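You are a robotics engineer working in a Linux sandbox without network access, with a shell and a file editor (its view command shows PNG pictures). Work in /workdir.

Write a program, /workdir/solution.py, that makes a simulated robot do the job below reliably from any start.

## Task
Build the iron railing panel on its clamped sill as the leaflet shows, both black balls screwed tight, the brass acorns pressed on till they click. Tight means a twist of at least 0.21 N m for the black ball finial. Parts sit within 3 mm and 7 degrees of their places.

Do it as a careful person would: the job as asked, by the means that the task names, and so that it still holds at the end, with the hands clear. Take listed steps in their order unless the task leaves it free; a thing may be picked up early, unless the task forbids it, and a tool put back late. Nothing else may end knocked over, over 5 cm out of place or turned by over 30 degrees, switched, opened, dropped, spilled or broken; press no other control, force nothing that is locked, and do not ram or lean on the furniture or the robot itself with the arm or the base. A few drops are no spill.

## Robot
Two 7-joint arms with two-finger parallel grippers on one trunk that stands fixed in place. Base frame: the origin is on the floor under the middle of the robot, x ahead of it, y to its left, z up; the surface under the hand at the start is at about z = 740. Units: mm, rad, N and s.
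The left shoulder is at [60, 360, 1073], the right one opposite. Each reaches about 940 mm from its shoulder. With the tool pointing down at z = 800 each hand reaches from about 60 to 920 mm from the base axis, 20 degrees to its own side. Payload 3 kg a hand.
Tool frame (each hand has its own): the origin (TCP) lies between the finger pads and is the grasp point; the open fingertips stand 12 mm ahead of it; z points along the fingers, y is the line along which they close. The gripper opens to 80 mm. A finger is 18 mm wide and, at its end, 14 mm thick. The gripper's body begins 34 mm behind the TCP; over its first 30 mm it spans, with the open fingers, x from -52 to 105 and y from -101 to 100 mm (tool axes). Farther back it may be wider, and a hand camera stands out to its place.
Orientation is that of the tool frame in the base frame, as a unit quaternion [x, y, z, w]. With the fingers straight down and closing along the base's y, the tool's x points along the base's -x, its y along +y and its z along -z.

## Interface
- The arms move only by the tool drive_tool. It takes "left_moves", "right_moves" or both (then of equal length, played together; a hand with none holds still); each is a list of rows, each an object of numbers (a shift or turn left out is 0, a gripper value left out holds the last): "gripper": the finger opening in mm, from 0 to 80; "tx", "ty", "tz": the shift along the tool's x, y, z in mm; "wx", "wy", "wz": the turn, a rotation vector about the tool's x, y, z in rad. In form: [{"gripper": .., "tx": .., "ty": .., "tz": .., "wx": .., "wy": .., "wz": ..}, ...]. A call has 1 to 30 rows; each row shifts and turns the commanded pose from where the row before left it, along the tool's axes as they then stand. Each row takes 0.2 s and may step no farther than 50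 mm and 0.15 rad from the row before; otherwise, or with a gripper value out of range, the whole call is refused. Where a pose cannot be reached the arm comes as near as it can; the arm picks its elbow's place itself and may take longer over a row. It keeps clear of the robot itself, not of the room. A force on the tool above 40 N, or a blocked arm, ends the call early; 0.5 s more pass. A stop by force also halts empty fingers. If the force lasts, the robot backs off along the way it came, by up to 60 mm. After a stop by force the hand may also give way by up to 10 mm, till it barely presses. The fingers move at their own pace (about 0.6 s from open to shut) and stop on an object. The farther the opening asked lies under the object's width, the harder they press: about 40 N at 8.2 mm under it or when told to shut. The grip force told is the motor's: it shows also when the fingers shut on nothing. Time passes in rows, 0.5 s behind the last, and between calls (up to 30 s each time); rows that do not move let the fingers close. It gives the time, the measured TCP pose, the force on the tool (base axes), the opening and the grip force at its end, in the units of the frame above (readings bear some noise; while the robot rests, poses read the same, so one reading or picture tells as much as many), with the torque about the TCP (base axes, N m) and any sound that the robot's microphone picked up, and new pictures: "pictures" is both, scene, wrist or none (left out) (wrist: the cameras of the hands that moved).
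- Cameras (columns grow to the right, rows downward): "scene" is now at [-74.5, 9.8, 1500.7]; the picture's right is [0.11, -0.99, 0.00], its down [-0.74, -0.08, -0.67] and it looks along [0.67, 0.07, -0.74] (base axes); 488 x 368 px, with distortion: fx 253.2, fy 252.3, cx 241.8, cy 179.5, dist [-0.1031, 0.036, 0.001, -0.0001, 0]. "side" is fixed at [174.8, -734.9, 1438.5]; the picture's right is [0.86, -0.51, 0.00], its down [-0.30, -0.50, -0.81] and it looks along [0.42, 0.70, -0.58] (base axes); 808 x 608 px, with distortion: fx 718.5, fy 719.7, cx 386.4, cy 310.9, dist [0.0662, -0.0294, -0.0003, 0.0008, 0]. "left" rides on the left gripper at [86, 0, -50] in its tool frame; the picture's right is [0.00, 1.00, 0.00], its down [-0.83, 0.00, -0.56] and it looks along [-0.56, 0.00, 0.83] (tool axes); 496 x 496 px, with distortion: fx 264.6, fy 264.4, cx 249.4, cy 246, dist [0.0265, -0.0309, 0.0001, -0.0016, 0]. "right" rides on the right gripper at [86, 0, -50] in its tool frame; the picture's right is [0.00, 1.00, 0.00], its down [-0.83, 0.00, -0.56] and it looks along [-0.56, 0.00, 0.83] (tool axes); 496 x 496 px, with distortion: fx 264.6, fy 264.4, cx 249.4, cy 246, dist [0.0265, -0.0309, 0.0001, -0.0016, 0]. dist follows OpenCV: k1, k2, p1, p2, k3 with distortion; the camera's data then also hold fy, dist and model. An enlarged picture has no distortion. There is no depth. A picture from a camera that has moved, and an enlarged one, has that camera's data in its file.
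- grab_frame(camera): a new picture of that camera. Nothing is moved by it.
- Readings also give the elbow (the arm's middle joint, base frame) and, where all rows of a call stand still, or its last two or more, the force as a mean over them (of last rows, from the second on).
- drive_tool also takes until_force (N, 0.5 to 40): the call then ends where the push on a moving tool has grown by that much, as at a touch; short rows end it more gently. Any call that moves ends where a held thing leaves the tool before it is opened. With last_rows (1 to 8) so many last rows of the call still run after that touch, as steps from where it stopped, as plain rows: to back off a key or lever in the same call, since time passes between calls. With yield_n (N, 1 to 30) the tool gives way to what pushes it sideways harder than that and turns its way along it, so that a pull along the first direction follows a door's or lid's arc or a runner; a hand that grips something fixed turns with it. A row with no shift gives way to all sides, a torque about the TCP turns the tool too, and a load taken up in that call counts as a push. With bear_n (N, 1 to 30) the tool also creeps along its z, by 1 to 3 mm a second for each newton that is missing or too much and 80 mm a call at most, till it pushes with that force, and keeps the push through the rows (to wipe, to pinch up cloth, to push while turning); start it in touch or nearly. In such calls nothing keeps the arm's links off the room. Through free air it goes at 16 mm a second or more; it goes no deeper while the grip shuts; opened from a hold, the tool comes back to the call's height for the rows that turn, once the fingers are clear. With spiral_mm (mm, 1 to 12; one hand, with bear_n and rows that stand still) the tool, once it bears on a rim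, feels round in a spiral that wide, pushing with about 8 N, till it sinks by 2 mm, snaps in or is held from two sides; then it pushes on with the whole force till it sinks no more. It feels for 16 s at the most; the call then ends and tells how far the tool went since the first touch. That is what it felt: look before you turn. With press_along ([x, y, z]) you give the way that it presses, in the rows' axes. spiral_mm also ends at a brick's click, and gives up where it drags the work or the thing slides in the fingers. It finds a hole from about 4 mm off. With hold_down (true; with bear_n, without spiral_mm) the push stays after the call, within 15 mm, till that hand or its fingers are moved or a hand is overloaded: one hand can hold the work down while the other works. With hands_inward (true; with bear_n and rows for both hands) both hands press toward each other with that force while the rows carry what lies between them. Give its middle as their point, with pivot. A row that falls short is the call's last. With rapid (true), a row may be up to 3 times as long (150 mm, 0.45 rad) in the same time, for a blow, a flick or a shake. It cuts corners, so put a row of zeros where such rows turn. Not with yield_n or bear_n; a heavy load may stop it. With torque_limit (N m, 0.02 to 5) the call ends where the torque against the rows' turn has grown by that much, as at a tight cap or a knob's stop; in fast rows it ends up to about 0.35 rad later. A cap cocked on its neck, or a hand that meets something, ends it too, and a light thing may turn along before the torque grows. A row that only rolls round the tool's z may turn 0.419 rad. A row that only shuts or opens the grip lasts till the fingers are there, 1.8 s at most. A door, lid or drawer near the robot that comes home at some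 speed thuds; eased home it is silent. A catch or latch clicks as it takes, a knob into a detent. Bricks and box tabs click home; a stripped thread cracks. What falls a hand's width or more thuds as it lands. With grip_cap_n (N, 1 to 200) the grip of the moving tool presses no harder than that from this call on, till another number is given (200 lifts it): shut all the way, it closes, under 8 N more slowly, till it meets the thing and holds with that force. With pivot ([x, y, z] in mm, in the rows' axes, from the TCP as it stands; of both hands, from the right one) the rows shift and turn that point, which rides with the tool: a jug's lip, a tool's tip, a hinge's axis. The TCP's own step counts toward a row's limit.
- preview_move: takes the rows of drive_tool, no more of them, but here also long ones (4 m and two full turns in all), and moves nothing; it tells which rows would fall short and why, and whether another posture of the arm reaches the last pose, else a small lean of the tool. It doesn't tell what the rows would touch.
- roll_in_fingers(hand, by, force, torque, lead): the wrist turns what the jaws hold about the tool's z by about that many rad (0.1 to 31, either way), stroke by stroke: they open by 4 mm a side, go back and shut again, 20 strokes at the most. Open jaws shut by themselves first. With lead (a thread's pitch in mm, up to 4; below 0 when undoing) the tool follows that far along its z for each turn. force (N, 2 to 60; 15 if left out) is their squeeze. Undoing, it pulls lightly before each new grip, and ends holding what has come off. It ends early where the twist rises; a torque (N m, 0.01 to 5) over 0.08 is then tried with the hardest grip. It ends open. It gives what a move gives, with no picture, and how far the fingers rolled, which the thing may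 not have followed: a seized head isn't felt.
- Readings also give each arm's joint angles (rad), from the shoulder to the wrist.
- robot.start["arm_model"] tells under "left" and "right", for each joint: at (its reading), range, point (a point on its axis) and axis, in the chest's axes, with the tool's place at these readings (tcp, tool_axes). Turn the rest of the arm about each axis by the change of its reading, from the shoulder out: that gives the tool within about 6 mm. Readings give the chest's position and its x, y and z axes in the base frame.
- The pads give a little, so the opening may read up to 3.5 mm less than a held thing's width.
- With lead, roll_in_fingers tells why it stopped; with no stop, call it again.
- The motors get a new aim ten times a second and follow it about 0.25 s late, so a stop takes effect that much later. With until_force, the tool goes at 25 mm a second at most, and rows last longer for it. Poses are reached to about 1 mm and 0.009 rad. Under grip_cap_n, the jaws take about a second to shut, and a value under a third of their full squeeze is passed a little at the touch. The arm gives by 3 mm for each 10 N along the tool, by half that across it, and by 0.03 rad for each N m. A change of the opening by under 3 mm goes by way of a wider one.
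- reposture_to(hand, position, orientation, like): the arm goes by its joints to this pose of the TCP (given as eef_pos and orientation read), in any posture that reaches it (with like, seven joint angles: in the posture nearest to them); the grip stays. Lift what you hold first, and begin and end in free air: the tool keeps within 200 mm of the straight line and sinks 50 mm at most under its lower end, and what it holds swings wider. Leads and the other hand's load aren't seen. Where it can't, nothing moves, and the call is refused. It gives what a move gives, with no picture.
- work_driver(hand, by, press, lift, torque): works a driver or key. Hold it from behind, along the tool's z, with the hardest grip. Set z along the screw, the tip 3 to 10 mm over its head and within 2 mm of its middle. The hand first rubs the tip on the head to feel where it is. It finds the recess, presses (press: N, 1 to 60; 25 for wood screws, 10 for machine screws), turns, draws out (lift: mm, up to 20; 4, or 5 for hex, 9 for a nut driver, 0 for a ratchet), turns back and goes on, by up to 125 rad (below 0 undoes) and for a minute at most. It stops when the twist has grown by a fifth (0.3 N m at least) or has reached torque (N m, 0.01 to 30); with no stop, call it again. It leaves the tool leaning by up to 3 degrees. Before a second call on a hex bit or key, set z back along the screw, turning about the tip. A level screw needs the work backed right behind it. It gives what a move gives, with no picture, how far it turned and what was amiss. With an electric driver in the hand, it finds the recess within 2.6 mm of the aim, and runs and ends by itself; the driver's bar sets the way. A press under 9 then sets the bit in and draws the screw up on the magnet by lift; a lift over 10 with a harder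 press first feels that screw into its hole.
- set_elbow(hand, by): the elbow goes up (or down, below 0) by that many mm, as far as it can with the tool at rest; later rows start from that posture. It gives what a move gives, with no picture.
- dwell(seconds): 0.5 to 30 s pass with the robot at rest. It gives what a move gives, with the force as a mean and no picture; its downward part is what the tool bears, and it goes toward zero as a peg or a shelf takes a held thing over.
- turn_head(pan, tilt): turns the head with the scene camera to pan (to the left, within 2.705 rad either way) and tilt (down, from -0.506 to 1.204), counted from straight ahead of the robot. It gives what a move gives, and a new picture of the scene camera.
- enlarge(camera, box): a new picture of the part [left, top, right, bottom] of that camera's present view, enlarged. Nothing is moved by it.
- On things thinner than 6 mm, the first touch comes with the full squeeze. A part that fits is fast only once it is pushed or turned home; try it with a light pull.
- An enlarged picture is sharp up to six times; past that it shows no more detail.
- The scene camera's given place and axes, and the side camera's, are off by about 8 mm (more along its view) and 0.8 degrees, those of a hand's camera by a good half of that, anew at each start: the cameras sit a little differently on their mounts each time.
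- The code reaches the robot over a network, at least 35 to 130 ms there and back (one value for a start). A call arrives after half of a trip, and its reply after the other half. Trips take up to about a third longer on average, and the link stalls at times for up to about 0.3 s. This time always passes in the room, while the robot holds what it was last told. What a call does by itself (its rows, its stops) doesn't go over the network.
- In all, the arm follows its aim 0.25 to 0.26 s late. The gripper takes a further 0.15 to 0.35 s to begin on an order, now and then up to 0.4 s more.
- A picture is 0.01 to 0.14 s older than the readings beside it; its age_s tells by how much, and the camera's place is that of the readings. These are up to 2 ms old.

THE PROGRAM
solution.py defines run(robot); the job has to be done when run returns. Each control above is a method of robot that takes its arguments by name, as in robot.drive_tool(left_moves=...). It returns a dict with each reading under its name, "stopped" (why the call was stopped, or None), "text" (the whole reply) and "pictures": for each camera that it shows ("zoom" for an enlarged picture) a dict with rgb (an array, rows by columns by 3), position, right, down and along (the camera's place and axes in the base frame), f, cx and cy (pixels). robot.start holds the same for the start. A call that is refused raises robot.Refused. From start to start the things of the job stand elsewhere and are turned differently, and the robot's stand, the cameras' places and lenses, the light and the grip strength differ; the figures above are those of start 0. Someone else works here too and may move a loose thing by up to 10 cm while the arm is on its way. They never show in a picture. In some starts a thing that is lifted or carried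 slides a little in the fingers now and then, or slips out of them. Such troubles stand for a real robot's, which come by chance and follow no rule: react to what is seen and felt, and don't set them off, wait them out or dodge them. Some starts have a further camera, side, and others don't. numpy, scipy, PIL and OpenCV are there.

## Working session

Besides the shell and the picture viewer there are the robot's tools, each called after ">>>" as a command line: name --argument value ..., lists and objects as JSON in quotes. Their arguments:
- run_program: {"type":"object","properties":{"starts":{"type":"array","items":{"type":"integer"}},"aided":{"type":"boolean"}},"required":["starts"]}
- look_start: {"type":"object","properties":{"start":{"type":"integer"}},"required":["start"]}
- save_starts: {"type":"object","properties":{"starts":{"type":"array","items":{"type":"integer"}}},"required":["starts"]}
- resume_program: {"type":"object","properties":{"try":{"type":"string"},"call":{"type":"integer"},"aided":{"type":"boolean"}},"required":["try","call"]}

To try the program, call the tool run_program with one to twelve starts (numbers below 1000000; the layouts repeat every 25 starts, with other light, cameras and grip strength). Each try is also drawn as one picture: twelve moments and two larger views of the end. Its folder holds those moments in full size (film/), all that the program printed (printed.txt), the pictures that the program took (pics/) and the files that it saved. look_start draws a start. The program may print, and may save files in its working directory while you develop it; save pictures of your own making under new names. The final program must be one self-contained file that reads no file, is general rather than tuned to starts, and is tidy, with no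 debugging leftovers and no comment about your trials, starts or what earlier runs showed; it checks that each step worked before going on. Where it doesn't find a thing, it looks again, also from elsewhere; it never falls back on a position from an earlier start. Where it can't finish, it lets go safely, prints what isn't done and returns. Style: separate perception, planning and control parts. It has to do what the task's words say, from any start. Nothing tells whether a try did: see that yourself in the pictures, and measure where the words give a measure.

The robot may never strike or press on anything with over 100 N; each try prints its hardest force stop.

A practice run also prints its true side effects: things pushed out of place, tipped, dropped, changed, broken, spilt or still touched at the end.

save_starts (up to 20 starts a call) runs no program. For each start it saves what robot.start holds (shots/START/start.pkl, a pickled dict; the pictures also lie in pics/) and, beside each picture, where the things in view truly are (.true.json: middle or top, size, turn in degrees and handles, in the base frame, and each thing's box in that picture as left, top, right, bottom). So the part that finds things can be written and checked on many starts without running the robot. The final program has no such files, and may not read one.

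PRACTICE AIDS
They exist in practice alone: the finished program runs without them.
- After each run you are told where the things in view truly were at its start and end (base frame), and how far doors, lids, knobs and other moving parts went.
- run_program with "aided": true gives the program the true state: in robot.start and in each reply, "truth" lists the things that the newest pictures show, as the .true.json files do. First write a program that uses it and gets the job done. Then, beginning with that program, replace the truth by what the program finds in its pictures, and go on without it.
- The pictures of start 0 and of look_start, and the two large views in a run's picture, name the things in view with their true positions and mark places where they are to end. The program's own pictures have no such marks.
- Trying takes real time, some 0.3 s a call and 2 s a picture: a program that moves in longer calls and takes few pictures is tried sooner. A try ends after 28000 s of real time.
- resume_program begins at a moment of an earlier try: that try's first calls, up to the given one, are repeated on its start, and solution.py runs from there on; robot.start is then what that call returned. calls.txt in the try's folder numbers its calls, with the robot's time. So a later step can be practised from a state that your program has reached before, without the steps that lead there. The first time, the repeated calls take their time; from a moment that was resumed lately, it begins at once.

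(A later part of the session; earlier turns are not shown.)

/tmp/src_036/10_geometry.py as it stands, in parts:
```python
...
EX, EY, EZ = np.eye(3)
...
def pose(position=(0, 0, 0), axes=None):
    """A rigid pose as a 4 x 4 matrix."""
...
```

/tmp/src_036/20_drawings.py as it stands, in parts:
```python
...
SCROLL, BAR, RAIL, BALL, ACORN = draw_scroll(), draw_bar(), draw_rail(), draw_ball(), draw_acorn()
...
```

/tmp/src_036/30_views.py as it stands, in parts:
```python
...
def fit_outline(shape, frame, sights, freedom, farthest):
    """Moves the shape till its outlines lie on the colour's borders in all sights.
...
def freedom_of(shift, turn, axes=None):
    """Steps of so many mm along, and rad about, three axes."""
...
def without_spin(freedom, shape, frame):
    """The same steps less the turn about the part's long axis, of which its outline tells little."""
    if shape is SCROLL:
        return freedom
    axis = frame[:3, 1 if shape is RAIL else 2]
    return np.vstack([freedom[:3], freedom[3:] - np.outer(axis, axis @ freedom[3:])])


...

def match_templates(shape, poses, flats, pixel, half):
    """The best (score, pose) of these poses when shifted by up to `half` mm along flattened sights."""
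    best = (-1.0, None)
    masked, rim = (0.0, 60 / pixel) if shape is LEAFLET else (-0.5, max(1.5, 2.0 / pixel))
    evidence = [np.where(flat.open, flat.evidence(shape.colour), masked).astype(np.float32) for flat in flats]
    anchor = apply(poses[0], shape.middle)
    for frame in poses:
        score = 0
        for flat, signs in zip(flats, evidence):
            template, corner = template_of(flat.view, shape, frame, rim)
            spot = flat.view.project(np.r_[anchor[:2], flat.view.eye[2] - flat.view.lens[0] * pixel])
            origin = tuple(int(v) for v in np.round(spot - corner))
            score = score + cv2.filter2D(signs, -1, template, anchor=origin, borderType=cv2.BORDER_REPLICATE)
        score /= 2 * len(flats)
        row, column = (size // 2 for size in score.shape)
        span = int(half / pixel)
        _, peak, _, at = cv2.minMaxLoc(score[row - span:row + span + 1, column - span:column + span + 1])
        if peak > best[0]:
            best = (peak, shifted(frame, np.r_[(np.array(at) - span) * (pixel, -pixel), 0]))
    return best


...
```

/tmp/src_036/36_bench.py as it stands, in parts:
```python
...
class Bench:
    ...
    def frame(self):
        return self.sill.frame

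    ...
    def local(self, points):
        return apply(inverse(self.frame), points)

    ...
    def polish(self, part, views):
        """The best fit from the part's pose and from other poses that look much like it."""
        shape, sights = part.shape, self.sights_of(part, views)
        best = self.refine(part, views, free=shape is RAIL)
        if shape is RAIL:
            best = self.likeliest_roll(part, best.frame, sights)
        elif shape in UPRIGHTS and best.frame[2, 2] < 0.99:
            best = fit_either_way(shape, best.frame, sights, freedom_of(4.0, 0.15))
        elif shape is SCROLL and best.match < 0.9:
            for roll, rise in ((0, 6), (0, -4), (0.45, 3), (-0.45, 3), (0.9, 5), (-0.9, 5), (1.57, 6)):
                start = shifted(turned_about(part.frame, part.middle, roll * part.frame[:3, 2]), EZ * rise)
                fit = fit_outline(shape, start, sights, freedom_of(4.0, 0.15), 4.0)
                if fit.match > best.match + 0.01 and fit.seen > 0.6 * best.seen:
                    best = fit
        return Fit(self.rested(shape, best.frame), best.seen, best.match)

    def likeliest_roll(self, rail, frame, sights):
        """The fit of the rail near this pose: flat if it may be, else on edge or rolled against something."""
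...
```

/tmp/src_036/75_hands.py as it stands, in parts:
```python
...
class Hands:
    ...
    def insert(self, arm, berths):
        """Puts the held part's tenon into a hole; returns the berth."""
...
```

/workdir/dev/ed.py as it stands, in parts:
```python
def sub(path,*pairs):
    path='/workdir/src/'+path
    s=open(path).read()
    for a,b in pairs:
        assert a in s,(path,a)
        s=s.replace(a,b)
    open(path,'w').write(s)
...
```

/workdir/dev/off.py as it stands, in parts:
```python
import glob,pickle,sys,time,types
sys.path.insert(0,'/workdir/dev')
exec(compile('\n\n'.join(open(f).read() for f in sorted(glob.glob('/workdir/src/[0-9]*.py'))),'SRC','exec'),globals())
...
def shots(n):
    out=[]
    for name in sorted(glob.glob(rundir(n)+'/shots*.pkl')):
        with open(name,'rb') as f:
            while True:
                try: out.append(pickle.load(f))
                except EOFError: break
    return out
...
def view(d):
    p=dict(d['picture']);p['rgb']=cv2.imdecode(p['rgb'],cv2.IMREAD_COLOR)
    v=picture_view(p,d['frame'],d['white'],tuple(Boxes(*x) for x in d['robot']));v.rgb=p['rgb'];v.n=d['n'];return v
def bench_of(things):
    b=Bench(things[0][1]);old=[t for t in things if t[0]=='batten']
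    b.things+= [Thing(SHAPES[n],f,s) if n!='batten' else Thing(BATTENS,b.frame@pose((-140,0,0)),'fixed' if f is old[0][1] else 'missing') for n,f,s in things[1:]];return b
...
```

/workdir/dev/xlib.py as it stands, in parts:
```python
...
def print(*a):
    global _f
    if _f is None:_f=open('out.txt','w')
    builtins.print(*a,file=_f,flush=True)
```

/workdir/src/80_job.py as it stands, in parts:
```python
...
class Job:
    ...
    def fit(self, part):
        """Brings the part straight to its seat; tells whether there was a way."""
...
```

View /workdir/runs/036_start134/film.png

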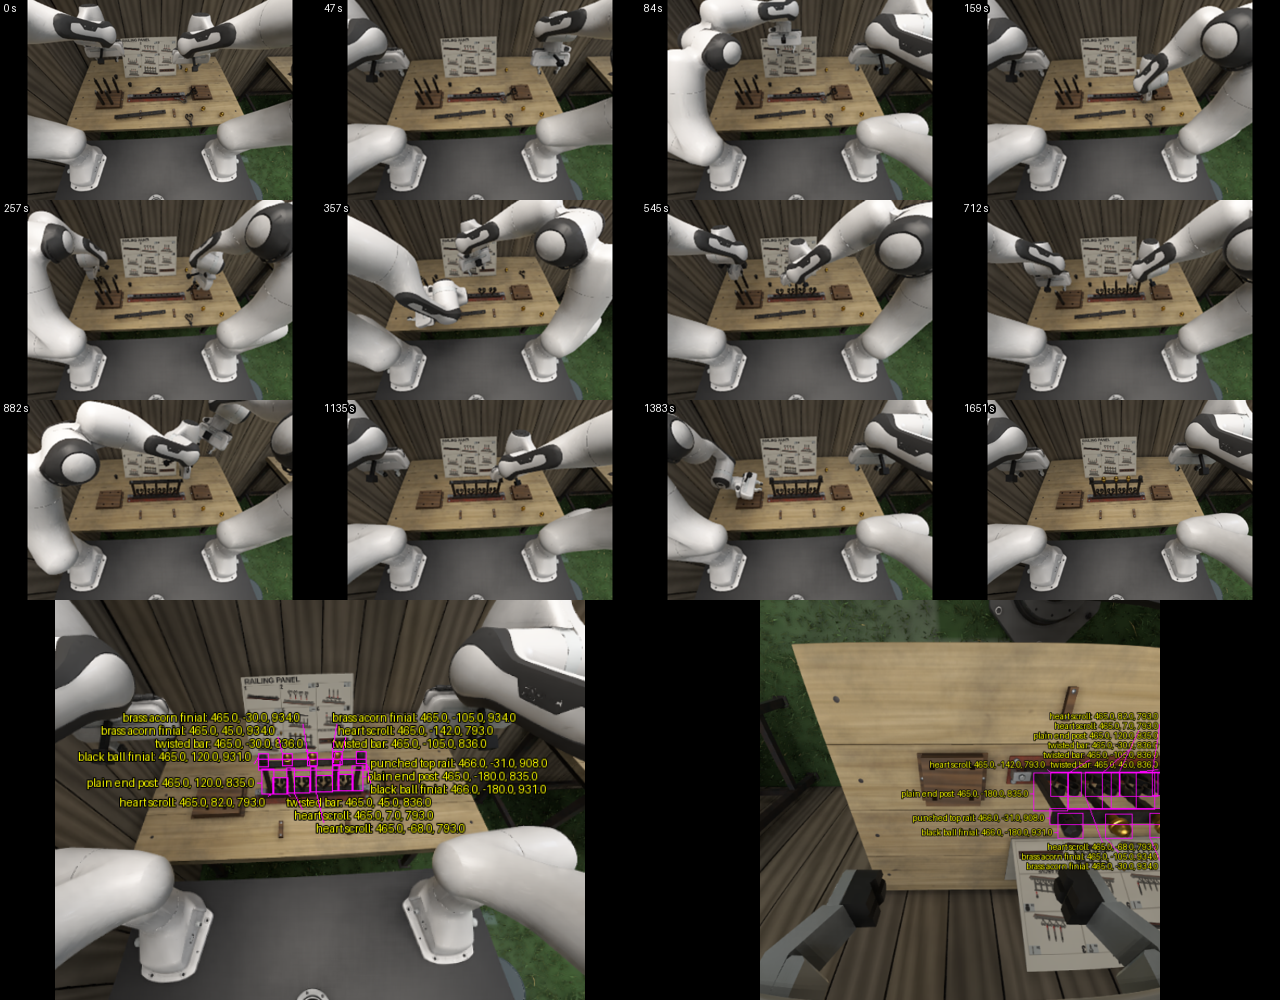

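```bash
cd /workdir; cat > /tmp/e.py <<'EOF'
import sys;sys.path.insert(0,'/workdir/dev')
from ed import *
sub('36_bench.py',('''            best = self.likeliest_roll(part, best.frame, sights)
''','''            best = fit_along(self.likeliest_roll(part, best.frame, sights), sights)
'''))
sub('30_views.py',('''def match_templates(''','''def fit_along(fit, sights):
    """The rail's fit, or a clearly better one slid along its length."""
    freedom = without_spin(freedom_of(4.0, 0.05), RAIL, fit.frame)
    best = max((fit_outline(RAIL, fit.frame @ pose(EY * slide), sights, freedom, 4.0) for slide in range(-28, 29, 7)),
               key=lambda each: each.match)
    return best if best.match > fit.match + 0.02 and best.seen > 0.8 * fit.seen else fit


def match_templates('''))
EOF
python3 /tmp/e.py; cat > dev/t58.py <<'EOF'
from off import *
for key,ns in (((36,135),(33,34,35)),((36,135),(37,38,39)),((35,597),(99,100,101)),((35,101),(103,104,105))):
    S=shots(key);V=[view(S[n]) for n in ns];b=bench_of(S[ns[-1]]['things'])
    r=[t for t in b.things if t.shape is RAIL][0]
    t0=time.time();f=b.polish(r,V)
    print(key,b.local(r.middle),b.local(f.frame[:3,3]),'%.2f %.2f %.1fs'%(f.seen,f.match,time.time()-t0))
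EOF
python3 dev/t58.py; sed -n '70,82p' runs/036_start135/out.txt | cut -c1-170; sed -n '318,342p' runs/036_start135/trace.txt | cut -c1-230
```

```text
(36, 135) [-87.38  11.55  13.97] [-84.76  20.1    4.  ] 0.98 0.97 2.7s
(36, 135) [-84.55   6.53   4.  ] [-84.64  20.15   4.  ] 0.97 0.99 2.6s
(35, 597) [-169.17   10.48    9.73] [-166.93   34.25   16.  ] 0.77 0.76 2.6s
(35, 101) [-164.94  -39.22   16.  ] [-164.78  -38.82   16.  ] 0.98 0.76 2.5s
still there scroll 62 1.00 0.81 0.1
grip scroll left short -0.6 gap 51.9 of 52.0 [-0.5 -0.3  0. ] lean 0.52
held scroll [63, 64] 0.68 0.85 slide [-0.91 -0.07  1.35] turn [-4.47 12.05 -7.32]
insert scroll [  0.  112.5  28.8] short 0.6 [-0.8  0.1  1.1] lean 1.06
seated? scroll [65, 66] 0.75 0.91 [ 0.67 -0.15 -0.  ] lean 0.005
-- call 314 t 534.4 real 569 cpu 65
inspect scroll [67, 68] 1.00 0.90 [-201.86 -302.84    7.75] (0.4021928726274782, 0.007495937675189339)
transfer scroll [-201.86 -302.84    7.75] -> seat [  0.  -37.5  28.8] left width 52 cost 3.96 leans 0.52 1.05
TROUBLE no free way for the left arm 336 
-- call 336 t 557.0 real 591 cpu 66
transfer scroll [-201.86 -302.84    7.75] -> seat [  0.  -37.5  28.8] left width 52 cost 3.78 leans 0.52 1.05
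still there scroll 69 1.00 0.88 0.5
grip scroll left short -0.1 gap 51.7 of 52.0 [0.2 0.9 0.3] lean 0.52
318 575/1.6 540.8 reposture_to {'hand': 'right'} [[419.8, -280.3, 823.0], [0.2, 0.0, 0.1], 79.6, 0.2]
319 577/1.4 543.1 reposture_to {'hand': 'right'} [[313.4, -281.3, 822.2], [0.5, 1.2, 0.1], 79.6, 0.1]
320 577/0.6 544.2 dwell {'seconds': 0.5} []
321 578/1.0 None enlarge {'camera': 'right', 'box': [117, 115, 372, 370]} ['1.95 times; it has an f, cx and cy of its own']
322 582/2.3 547.9 reposture_to {'hand': 'right'} [[505.5, -232.7, 1012.4], [0.5, 0.2, 0.4], 79.6, 0.0]
323 584/2.6 550.3 reposture_to {'hand': 'right'} [[329.8, -344.9, 1130.2], [0.0, 0.1, 0.6], 79.6, 0.1]
324 586/1.7 552.3 reposture_to {'hand': 'left'} [[303.8, -214.1, 1040.5], [-0.1, -0.4, 0.2], 79.8, 0.0]
325 587/1.3 553.9 reposture_to {'hand': 'left'} [[302.8, -230.2, 859.1], [-0.6, 1.1, 0.0], 79.8, 0.0]
326 reposture_to REFUSED the robot refused reposture_to: it found no way there; nothing moved
327 588/0.9 555.3 reposture_to {'hand': 'left'} [[193.4, -195.7, 822.0], [0.3, -0.5, 0.4], 79.8, 0.1]
328 reposture_to REFUSED the robot refused reposture_to: it found no way there; nothing moved
329 reposture_to REFUSED the robot refused reposture_to: it found no way there; nothing moved
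330 reposture_to REFUSED the robot refused reposture_to: it found no way there; nothing moved
331 590/1.0 557.0 reposture_to {'hand': 'right'} [[302.6, -460.7, 1149.8], [-0.5, 0.4, -0.4], 79.6, 0.1]
332 reposture_to REFUSED the robot refused reposture_to: it found no way there; nothing moved
333 reposture_to REFUSED the robot refused reposture_to: it found no way there; nothing moved
334 reposture_to REFUSED the robot refused reposture_to: it found no way there; nothing moved
335 reposture_to REFUSED the robot refused reposture_to: it found no way there; nothing moved
336 reposture_to REFUSED the robot refused reposture_to: it found no way there; nothing moved
337 reposture_to REFUSED the robot refused reposture_to: it found no way there; nothing moved
338 reposture_to REFUSED the robot refused reposture_to: it found no way there; nothing moved
339 reposture_to REFUSED the robot refused reposture_to: it found no way there; nothing moved
340 593/1.0 559.8 reposture_to {'hand': 'right'} [[330.3, -344.7, 1129.4], [1.7, -0.7, 0.4], 79.6, 0.0]
341 595/2.0 561.7 reposture_to {'hand': 'left'} [[289.3, -301.9, 804.4], [0.2, 0.0, 0.8], 79.8, 0.1]
342 596/0.8 562.8 dwell {'seconds': 0.5} []
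```

```bash
cd /workdir; cat src/00_head.py src/10_geometry.py src/40_kinematics.py src/45_planner.py
```

```text
"""Builds the iron railing panel on its clamped sill.

The file has five parts: geometry, the kit's drawings, perception, planning and
control, followed by the job itself. Units are mm, rad and N.
"""

import itertools
from dataclasses import dataclass, field

import cv2
import numpy as np
from scipy.optimize import least_squares
from scipy.spatial.transform import Rotation
# ======================================================================
# Geometry
# ======================================================================

EX, EY, EZ = np.eye(3)


def unit(v):
    v = np.asarray(v, float)
    return v / max(np.linalg.norm(v), 1e-9)


def rotation(vector):
    return Rotation.from_rotvec(np.array(vector, float)).as_matrix()


def turn_vector(matrix):
    return Rotation.from_matrix(np.array(matrix)).as_rotvec()


def pose(position=(0, 0, 0), axes=None):
    """A rigid pose as a 4 x 4 matrix."""
    out = np.eye(4)
    out[:3, 3] = position
    if axes is not None:
        out[:3, :3] = axes
    return out


def turned(vector):
    return pose(axes=rotation(vector))


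def axes_from(z, y):
    """Right-handed axes with this z, and y as near to the given one as can be."""
    z = unit(z)
    x = unit(np.cross(y, z))
    return np.column_stack([x, np.cross(z, x), z])


def inverse(frame):
    return pose(-frame[:3, :3].T @ frame[:3, 3], frame[:3, :3].T)


def apply(frame, points):
    return np.asarray(points, float) @ frame[:3, :3].T + frame[:3, 3]


def shifted(frame, shift):
    """The pose moved along the base axes."""
    return pose(frame[:3, 3] + shift, frame[:3, :3])


def turned_about(frame, point, vector):
    """The pose turned about a point by a rotation vector in the base axes."""
    turn = rotation(vector)
    return pose(point - turn @ point, turn) @ frame


def nudged(frame, step):
    """The pose after a small step (shift, turn) along its own axes."""
    return frame @ pose(step[:3], rotation(step[3:]))


def between(a, b, share):
    turn = turn_vector(a[:3, :3].T @ b[:3, :3])
    return pose(a[:3, 3] + share * (b[:3, 3] - a[:3, 3]), a[:3, :3] @ rotation(share * turn))


def apart(a, b):
    """Distance (mm) and angle (rad) between two poses."""
    return (float(np.linalg.norm(a[:3, 3] - b[:3, 3])),
            float(np.linalg.norm(turn_vector(a[:3, :3].T @ b[:3, :3]))))


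def angle_between(a, b):
    return float(np.arccos(np.clip(unit(a) @ unit(b), -1, 1)))


def heading_of(frame):
    return float(np.arctan2(frame[1, 0], frame[0, 0]))


def tool_down(heading):
    """Axes of a tool that points down; at heading 0 its camera looks ahead."""
    return rotation(EZ * heading) @ np.diag([-1.0, 1.0, -1.0])


class Boxes:
    """A set of rounded boxes: centres, axes, half sizes and rounding radii."""

    def __init__(self, centre, axes, half, radius):
        self.centre, self.axes, self.half, self.radius = centre, axes, half, radius

    @classmethod
    def spanning(cls, spans):
        """From rows (x0, x1, y0, y1, z0, z1) or the same with a radius."""
        rows = np.array([tuple(s) + (0.0,) * (7 - len(s)) for s in spans], float).reshape(-1, 7)
        low, high = rows[:, 0:6:2], rows[:, 1:6:2]
        return cls((low + high) / 2, np.tile(np.eye(3), (len(rows), 1, 1)), np.abs(high - low) / 2, rows[:, 6])

    @classmethod
    def capsule(cls, a, b, radius):
        a, b = np.asarray(a, float), np.asarray(b, float)
        along = unit(b - a)
        axes = axes_from(along, np.eye(3)[np.argmin(np.abs(along))])
        half = np.array([[0, 0, np.linalg.norm(b - a) / 2]])
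        return cls(((a + b) / 2)[None], axes[None], half, np.array([float(radius)]))

    @classmethod
    def joined(cls, sets):
        sets = list(sets) or [cls.spanning([])]
        return cls(*(np.concatenate([getattr(s, key) for s in sets]) for key in ("centre", "axes", "half", "radius")))

    def __len__(self):
        return len(self.radius)

    def placed(self, frames):
        """The set under one pose, or under each of many in turn."""
        frames = np.asarray(frames).reshape(-1, 4, 4)
        turn = frames[:, :3, :3]
        centre = np.einsum("nij,kj->nki", turn, self.centre) + frames[:, None, :3, 3]
        return Boxes(centre.reshape(-1, 3), (turn[:, None] @ self.axes[None]).reshape(-1, 3, 3),
                     np.tile(self.half, (len(frames), 1)), np.tile(self.radius, len(frames)))

    def grown(self, margin):
        return Boxes(self.centre, self.axes, self.half, self.radius + margin)

    def corners(self):
        signs = np.array(list(itertools.product((-1, 1), repeat=3)))
        local = signs[None] * (self.half + self.radius[:, None])[:, None]
        return self.centre[:, None] + np.einsum("nij,nkj->nki", self.axes, local)

    def gaps(self, other, most=80.0):
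        """For each box a lower bound of its distance to the other set, told up to `most`."""
        out = np.full(len(self), most)
        if not len(self) or not len(other):
            return out
        local = np.einsum("nmi,mij->nmj", self.centre[:, None] - other.centre[None], other.axes)
        outside = local - np.clip(local, -other.half, other.half)
        reach = np.linalg.norm(self.half, axis=1) + self.radius
        i, j = np.nonzero(np.linalg.norm(outside, axis=2) - reach[:, None] - other.radius < most)
        if not len(i):
            return out
        mine, theirs = self.axes[i].transpose(0, 2, 1), other.axes[j].transpose(0, 2, 1)
        offset = self.centre[i] - other.centre[j]
        line = offset
        for _ in range(2):
            near = np.einsum("pk,pki->pi", np.clip(np.einsum("pi,pki->pk", line, theirs),
                                                   -other.half[j], other.half[j]), theirs)
            line = offset + np.einsum("pk,pki->pi", np.clip(np.einsum("pi,pki->pk", near - offset, mine),
                                                            -self.half[i], self.half[i]), mine)
        crossed = np.cross(mine[:, :, None], theirs[:, None]).reshape(-1, 9, 3)
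        ways = np.concatenate([mine, theirs, crossed, (line - near)[:, None]], axis=1)
        length = np.linalg.norm(ways, axis=2)
        ways = ways / np.maximum(length, 1e-9)[..., None]
        gap = (np.abs(ways @ offset[..., None]) - np.abs(ways @ self.axes[i]) @ self.half[i][..., None]
               - np.abs(ways @ other.axes[j]) @ other.half[j][..., None])[..., 0]
        gap = np.where(length > 1e-3, gap, -np.inf).max(axis=1) - self.radius[i] - other.radius[j]
        np.minimum.at(out, i, gap)
        return out
# ======================================================================
# Planning: the arms' kinematics
# ======================================================================

EASY_POSTURE = np.array([0.2, 0.0, 0.0, 2.2, 0.0, 1.0, -0.5])
POSTURE_WEIGHT = np.array([0.6, 0.6, 1.0, 0.2, 0.6, 0.2, 0.1])
JOINT_MARGIN = 0.1


class Chain:
    """One arm's joints and link volumes, from the model that the robot gives."""

    def __init__(self, model, chest):
        self.rest = np.array(model["at"], float)
        self.low, self.high = np.array(model["range"], float).T
        self.points = apply(chest, model["point"])
        self.axes = np.array([chest[:3, :3] @ unit(a) for a in model["axis"]])
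        tool_axes = np.array(model["tool_axes"], float)
        self.tool = chest @ pose(model["tcp"], axes_from(tool_axes[2], tool_axes[1]))
        self.skew = np.array([np.cross(np.eye(3), a) for a in self.axes])
        self.links = self._link_volumes()
        bends = np.tile(self.rest, (60, 1))
        bends[:, 3] = np.linspace(self.low[3], self.high[3], len(bends))
        wrists = self.frames(bends)[:, 3, :3] @ np.r_[self.points[4], 1]
        self.length = np.linalg.norm(wrists - self.points[1], axis=1).max()

    def _link_volumes(self):
        shoulder, _, upper, elbow, wrist, _, hub = self.points
        hinge, side = self.axes[3], -self.axes[5] * np.sign(shoulder[1])
        forward = unit(self.axes[4] * np.sign(self.axes[4] @ (wrist - elbow)))
        root = wrist + forward * ((elbow - wrist) @ forward)
        back = -self.tool[:3, 2]
        axle = self.tool[:3, 3] + back * ((wrist - self.tool[:3, 3]) @ back)
        return [(1, Boxes.capsule(shoulder + 0.4 * (upper - shoulder), upper, 66)),
                (2, Boxes.capsule(elbow - 55 * hinge, elbow + 55 * hinge, 62)),
                (3, Boxes.capsule(root + 30 * forward, wrist - 200 * forward, 66)),
                (4, Boxes.capsule(wrist - 190 * forward + 55 * side, wrist + 85 * side, 48)),
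                (4, Boxes.capsule(wrist - 5 * side, wrist + 70 * side, 52)),
                (5, Boxes.capsule(axle + 40 * back, axle - 55 * back, 52))]

    def frames(self, joints):
        """The motion of each link from the model's posture, for rows of joint angles."""
        change = np.atleast_2d(joints) - self.rest
        turn = (np.eye(3) + np.sin(change)[..., None, None] * self.skew
                + (1 - np.cos(change))[..., None, None] * (self.skew @ self.skew))
        out = np.zeros(change.shape + (4, 4))
        out[..., :3, :3] = turn
        out[..., :3, 3] = self.points - (turn @ self.points[..., None])[..., 0]
        out[..., 3, 3] = 1
        for k in range(1, 7):
            out[:, k] = out[:, k - 1] @ out[:, k]
        return out

    def tools(self, joints):
        return self.frames(joints)[:, 6] @ self.tool

    def within_reach(self, tools):
        """Which of these tool poses the stretched arm is long enough for."""
        wrist = apply(inverse(self.tool), self.points[4])
        shoulder = np.einsum("...i,...ij->...j", self.points[1] - tools[..., :3, 3], tools[..., :3, :3])
        aside = np.linalg.norm(shoulder[..., :2], axis=-1) - np.linalg.norm(wrist[:2])
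        return np.hypot(aside, shoulder[..., 2] - wrist[2]) < self.length

    def solve(self, goal, seeds, rounds=40, ease=0.0):
        """Joint angles near the seeds that reach the goal, and which of them do."""
        joints = np.array(np.atleast_2d(seeds), float)
        low, high = self.low + JOINT_MARGIN, self.high - JOINT_MARGIN
        for count in range(rounds + 1):
            frames = self.frames(joints)
            tools = frames[:, 6] @ self.tool
            miss = np.hstack([(goal[..., :3, 3] - tools[:, :3, 3]) / 300,
                              turn_vector(goal[..., :3, :3] @ tools[:, :3, :3].transpose(0, 2, 1))])
            error = np.linalg.norm(miss, axis=1)
            if count == rounds or (not ease and error.max() < 1e-3):
                break
            axes = (frames[..., :3, :3] @ self.axes[..., None])[..., 0]
            points = (frames[..., :3, :3] @ self.points[..., None])[..., 0] + frames[..., :3, 3]
            jacobian = np.concatenate([np.cross(axes, tools[:, None, :3, 3] - points) / 300, axes], axis=2)
            square = jacobian.transpose(0, 2, 1) @ jacobian + 2e-3 * np.eye(6)
            drift = np.zeros_like(joints)
            if count < rounds - 10:
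                drift = ease * POSTURE_WEIGHT * (EASY_POSTURE - joints)
            wanted = miss[..., None] - jacobian.transpose(0, 2, 1) @ drift[..., None]
            step = drift + (jacobian @ np.linalg.solve(square, wanted))[..., 0]
            step *= np.minimum(1, 0.5 / np.maximum(np.abs(step).max(axis=1, keepdims=True), 1e-9))
            joints = np.clip(joints + step, low, high)
        return joints, error < 5e-3

    def strain(self, joints):
        """How awkward each posture is."""
        room = np.minimum(joints - self.low, self.high - joints)
        return ((POSTURE_WEIGHT * (joints - EASY_POSTURE) ** 2).sum(axis=-1)
                + 30 * (np.maximum(0, 0.4 - room) ** 2).sum(axis=-1))
# ======================================================================
# Planning: free postures and routes
# ======================================================================

SIDES = ("left", "right")
OTHER = {"left": "right", "right": "left"}
TRAVEL_ROOM = 18.0
ARM_ROOM = 12.0


class Trouble(Exception):
    """A step did not work; the message says what was found."""


class Balked(Trouble):
    """The robot refused a move."""


def finger_boxes(opening):
    spans = []
    for sign in (-1, 1):
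        inner = opening / 2
        spans += [(-9.5, 9.5, sign * inner, sign * (inner + 14.5), -6, 12.3),
                  (-10.5, 10.5, sign * (inner + 5), sign * (inner + 22), -17, -6),
                  (-11, 11, sign * (inner + 11), sign * (inner + 27), -34, -17)]
    return Boxes.spanning(spans)


PALM = Boxes.spanning([(-17, 17, -98, 98, -112, -40, 6),
                       (-53, -20, -18, 18, -83, -44),
                       (70, 110, -15, 15, -80, -43),
                       (20, 80, -8, 8, -98, -62),
                       (-5, 5, -5, 5, -190, -135, 41),
                       (-27, 27, -92, 92, -112, -85),
                       (-31, 31, -92, 92, -160, -112)])


def hand_boxes(opening):
    return Boxes.joined([finger_boxes(opening), PALM])


@dataclass
class Limb:
    """What the planner knows of one arm."""
    chain: Chain
    joints: np.ndarray
    tool: np.ndarray
    opening: float = 80.0
    load: Boxes = field(default_factory=lambda: Boxes.spanning([]))

    def hand(self, opening=None):
        return Boxes.joined([hand_boxes(self.opening if opening is None else opening), self.load])

    def link_boxes(self, joints=None):
        frames = self.chain.frames(self.joints if joints is None else joints)
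        return [boxes.placed(frames[:, link]) for link, boxes in self.chain.links]


@dataclass
class Plan:
    """A posture at the first of some tool poses, from which the others are reached straight."""
    cost: float
    joints: np.ndarray
    tools: list
    tag: object = None


class Planner:
    """Finds postures and joint-space routes that keep an arm off the room and the other arm."""

    def __init__(self, limbs):
        self.limbs = limbs
        self.random = np.random.default_rng(0)

    def body(self, side, joints=None, with_load=True):
        """The boxes of an arm with its hand, as it stands or in another posture."""
        limb = self.limbs[side]
        tool = limb.tool if joints is None else limb.chain.tools(joints)
        hand = limb.hand() if with_load else hand_boxes(limb.opening)
        return Boxes.joined(limb.link_boxes(joints) + [hand.placed(tool)])

    def within_reach(self, tools):
        """Which of these tool poses at least one arm is long enough for."""
        return np.any([limb.chain.within_reach(tools) for limb in self.limbs.values()], axis=0)

    def stretch(self, points):
        """How far points lie out from the nearer shoulder."""
        return np.min([np.linalg.norm((points - limb.chain.points[1])[..., :2], axis=-1) for limb in self.limbs.values()], axis=0)

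    def arm_room(self, side, joints, obstacles):
        """The least distance from the arm's links to the obstacles, for each posture."""
        sets = self.limbs[side].link_boxes(joints)
        return Boxes.joined(sets).gaps(obstacles).reshape(len(sets), -1).min(axis=0)

    def hand_room(self, side, tools, obstacles, hand=None):
        """The least distance from the hand and its load to the obstacles, for each tool pose."""
        hand = self.limbs[side].hand() if hand is None else hand
        return hand.placed(tools).gaps(obstacles, 40.0).reshape(-1, len(hand)).min(axis=1)

    def room(self, side, joints, obstacles):
        tools = self.limbs[side].chain.tools(joints)
        return np.minimum(self.arm_room(side, joints, obstacles), self.hand_room(side, tools, obstacles))

    def postures(self, side, tools, obstacles, tries=20):
        """(cost, joints), best first, of postures at the first tool pose from which straight
        moves through the others stay within the joints' ranges and keep the links clear."""
        limb = self.limbs[side]
        chain = limb.chain
        seeds = EASY_POSTURE + self.random.normal(size=(tries, 7)) * [0.5, 0.4, 0.5, 0.3, 0.7, 0.4, 0.0]
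        seeds[:, 6] = np.linspace(chain.low[6] + 0.3, chain.high[6] - 0.3, tries)
        eased, ok = chain.solve(tools[0], np.vstack([limb.joints, seeds]), ease=0.25)
        loose, loose_ok = chain.solve(tools[0], np.vstack([limb.joints, seeds]), rounds=25)
        first = np.vstack([eased[ok], loose[loose_ok]])
        if not len(first):
            return []
        first = first[np.unique(np.round(first / 0.12), axis=0, return_index=True)[1]]
        joints, good = first, np.ones(len(first), bool)
        strain, room = chain.strain(first), self.arm_room(side, first, obstacles)
        good &= room > TRAVEL_ROOM + 2
        for tool in sampled_line(tools, 40.0, 0.2)[1:]:
            moved, ok = chain.solve(tool, joints, rounds=8)
            good &= ok & (np.abs(moved - joints).max(axis=1) < 0.5)
            joints = moved
            strain = np.maximum(strain, chain.strain(joints))
            room = np.minimum(room, self.arm_room(side, joints, obstacles))
        good &= room > ARM_ROOM
        cost = strain + 0.04 * ((first - limb.joints) ** 2).sum(axis=1) + 0.03 * np.maximum(0, 60 - room)
        return [(cost[k], first[k]) for k in np.argsort(cost) if good[k]]

    def choose(self, side, options, obstacles, keep=3, most=40):
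        """The best plan for options (cost, tool poses, tag), or None; the first pose must be in free air."""
        options = sorted(options, key=lambda option: option[0])
        if not options:
            return None
        free = self.hand_room(side, np.array([tools[0] for _, tools, _ in options]), obstacles) > TRAVEL_ROOM
        free &= [self.limbs[side].chain.within_reach(np.array(tools)).all() for _, tools, _ in options]
        plans = []
        for cost, tools, tag in list(itertools.compress(options, free))[:most]:
            if len(plans) >= keep or (plans and cost > min(plan.cost for plan in plans)):
                break
            postures = self.postures(side, tools, obstacles)
            if postures:
                plans.append(Plan(cost + postures[0][0], postures[0][1], tools, tag))
        return min(plans, key=lambda plan: plan.cost, default=None)

    def follows(self, side, tools, obstacles):
        """Whether the arm can go straight through these tool poses from its present posture."""
        limb = self.limbs[side]
        joints = limb.joints[None]
        for tool in sampled_line(tools, 40.0, 0.2):
            moved, ok = limb.chain.solve(tool, joints, rounds=8)
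            if not ok[0] or np.abs(moved - joints).max() > 0.5 or self.arm_room(side, moved, obstacles)[0] < ARM_ROOM:
                return False
            joints = moved
        return True

    def route(self, side, goal, obstacles, patience, inside=None):
        """Joint-space waypoints from the present posture to the goal, or None.

        `inside` tells how far points lie within an area that the tool is to stay over."""
        start = self.limbs[side].joints
        chain = self.limbs[side].chain
        ends = self.room(side, np.array([start, goal]), obstacles)
        border = inside and min(90.0, inside(chain.tools([start, goal])[:, :3, 3]).min() - 15)

        def free(a, b):
            count = int(np.abs(a - b).max() / 0.035) + 2
            joints = np.linspace(a, b, count)
            if inside and inside(chain.tools(joints)[:, :3, 3]).min() < border:
                return False
            need = np.full(count, TRAVEL_ROOM)
            for end, room in zip((start, goal), ends):
                need = np.minimum(need, room - 1 + 40 * np.abs(joints - end).max(axis=1))
            return all((self.room(side, joints[k::4], obstacles) >= need[k::4]).all() for k in range(min(4, count)))

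        if free(start, goal):
            return [goal]
        tools = chain.tools([start, goal])
        for height in (0, 60, 120, 200):
            top = tools[:, 2, 3].max() + height
            rise = [chain.solve(shifted(tool, EZ * (top - tool[2, 3])), q)[0][0] for tool, q in zip(tools, (start, goal))]
            for shares in ((), (0.25, 0.5, 0.75)):
                path = [start, rise[0]] + [self._on_line(chain, *rise, share) for share in shares] + [rise[1], goal]
                if all(free(a, b) for a, b in zip(path, path[1:])):
                    return shortened(path, free)[1:]
        path = self._grow_trees(chain, start, goal, free, patience)
        return None if path is None else shortened(path, free)[1:]

    @staticmethod
    def _on_line(chain, a, b, share):
        """The posture between two others, with the tool pulled onto the straight line between them."""
        joints = a + share * (b - a)
        first, last, tool = chain.tools([a, b, joints])
        return chain.solve(pose(between(first, last, share)[:3, 3], tool[:3, :3]), joints, rounds=10)[0][0]

    def _grow_trees(self, chain, start, goal, free, patience):
        trees = [[(start, None)], [(goal, None)]]
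        for count in range(patience):
            mine, theirs = trees[count % 2], trees[1 - count % 2]
            share = self.random.random()
            middle = (start * share + goal * (1 - share) + 0.5 * EASY_POSTURE) / 1.5
            aim = np.clip(middle + self.random.normal(size=7) * 0.6, chain.low + 0.2, chain.high - 0.2)
            near = min(mine, key=lambda node: np.linalg.norm(node[0] - aim))
            new = near[0] + (aim - near[0]) * min(1, 0.7 / np.linalg.norm(aim - near[0]))
            if not free(near[0], new):
                continue
            mine.append((new, near))
            far = min(theirs, key=lambda node: np.linalg.norm(node[0] - new))
            if free(new, far[0]):
                path = lineage(mine[-1])[::-1] + lineage(far)
                return path if count % 2 == 0 else path[::-1]
        return None


def lineage(node):
    return [] if node is None else [node[0]] + lineage(node[1])


def shortened(path, free):
    out, at = [path[0]], 0
    while at < len(path) - 1:
        at = next(k for k in range(len(path) - 1, at, -1) if k == at + 1 or free(path[at], path[k]))
        out.append(path[at])
    return out


def sampled_line(tools, step, turn):
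    """Poses along straight moves through the given ones, the first included."""
    out = [tools[0]]
    for a, b in zip(tools, tools[1:]):
        distance, angle = apart(a, b)
        count = max(1, int(np.ceil(max(distance / step, angle / turn))))
        out += [between(a, b, (k + 1) / count) for k in range(count)]
    return out
```

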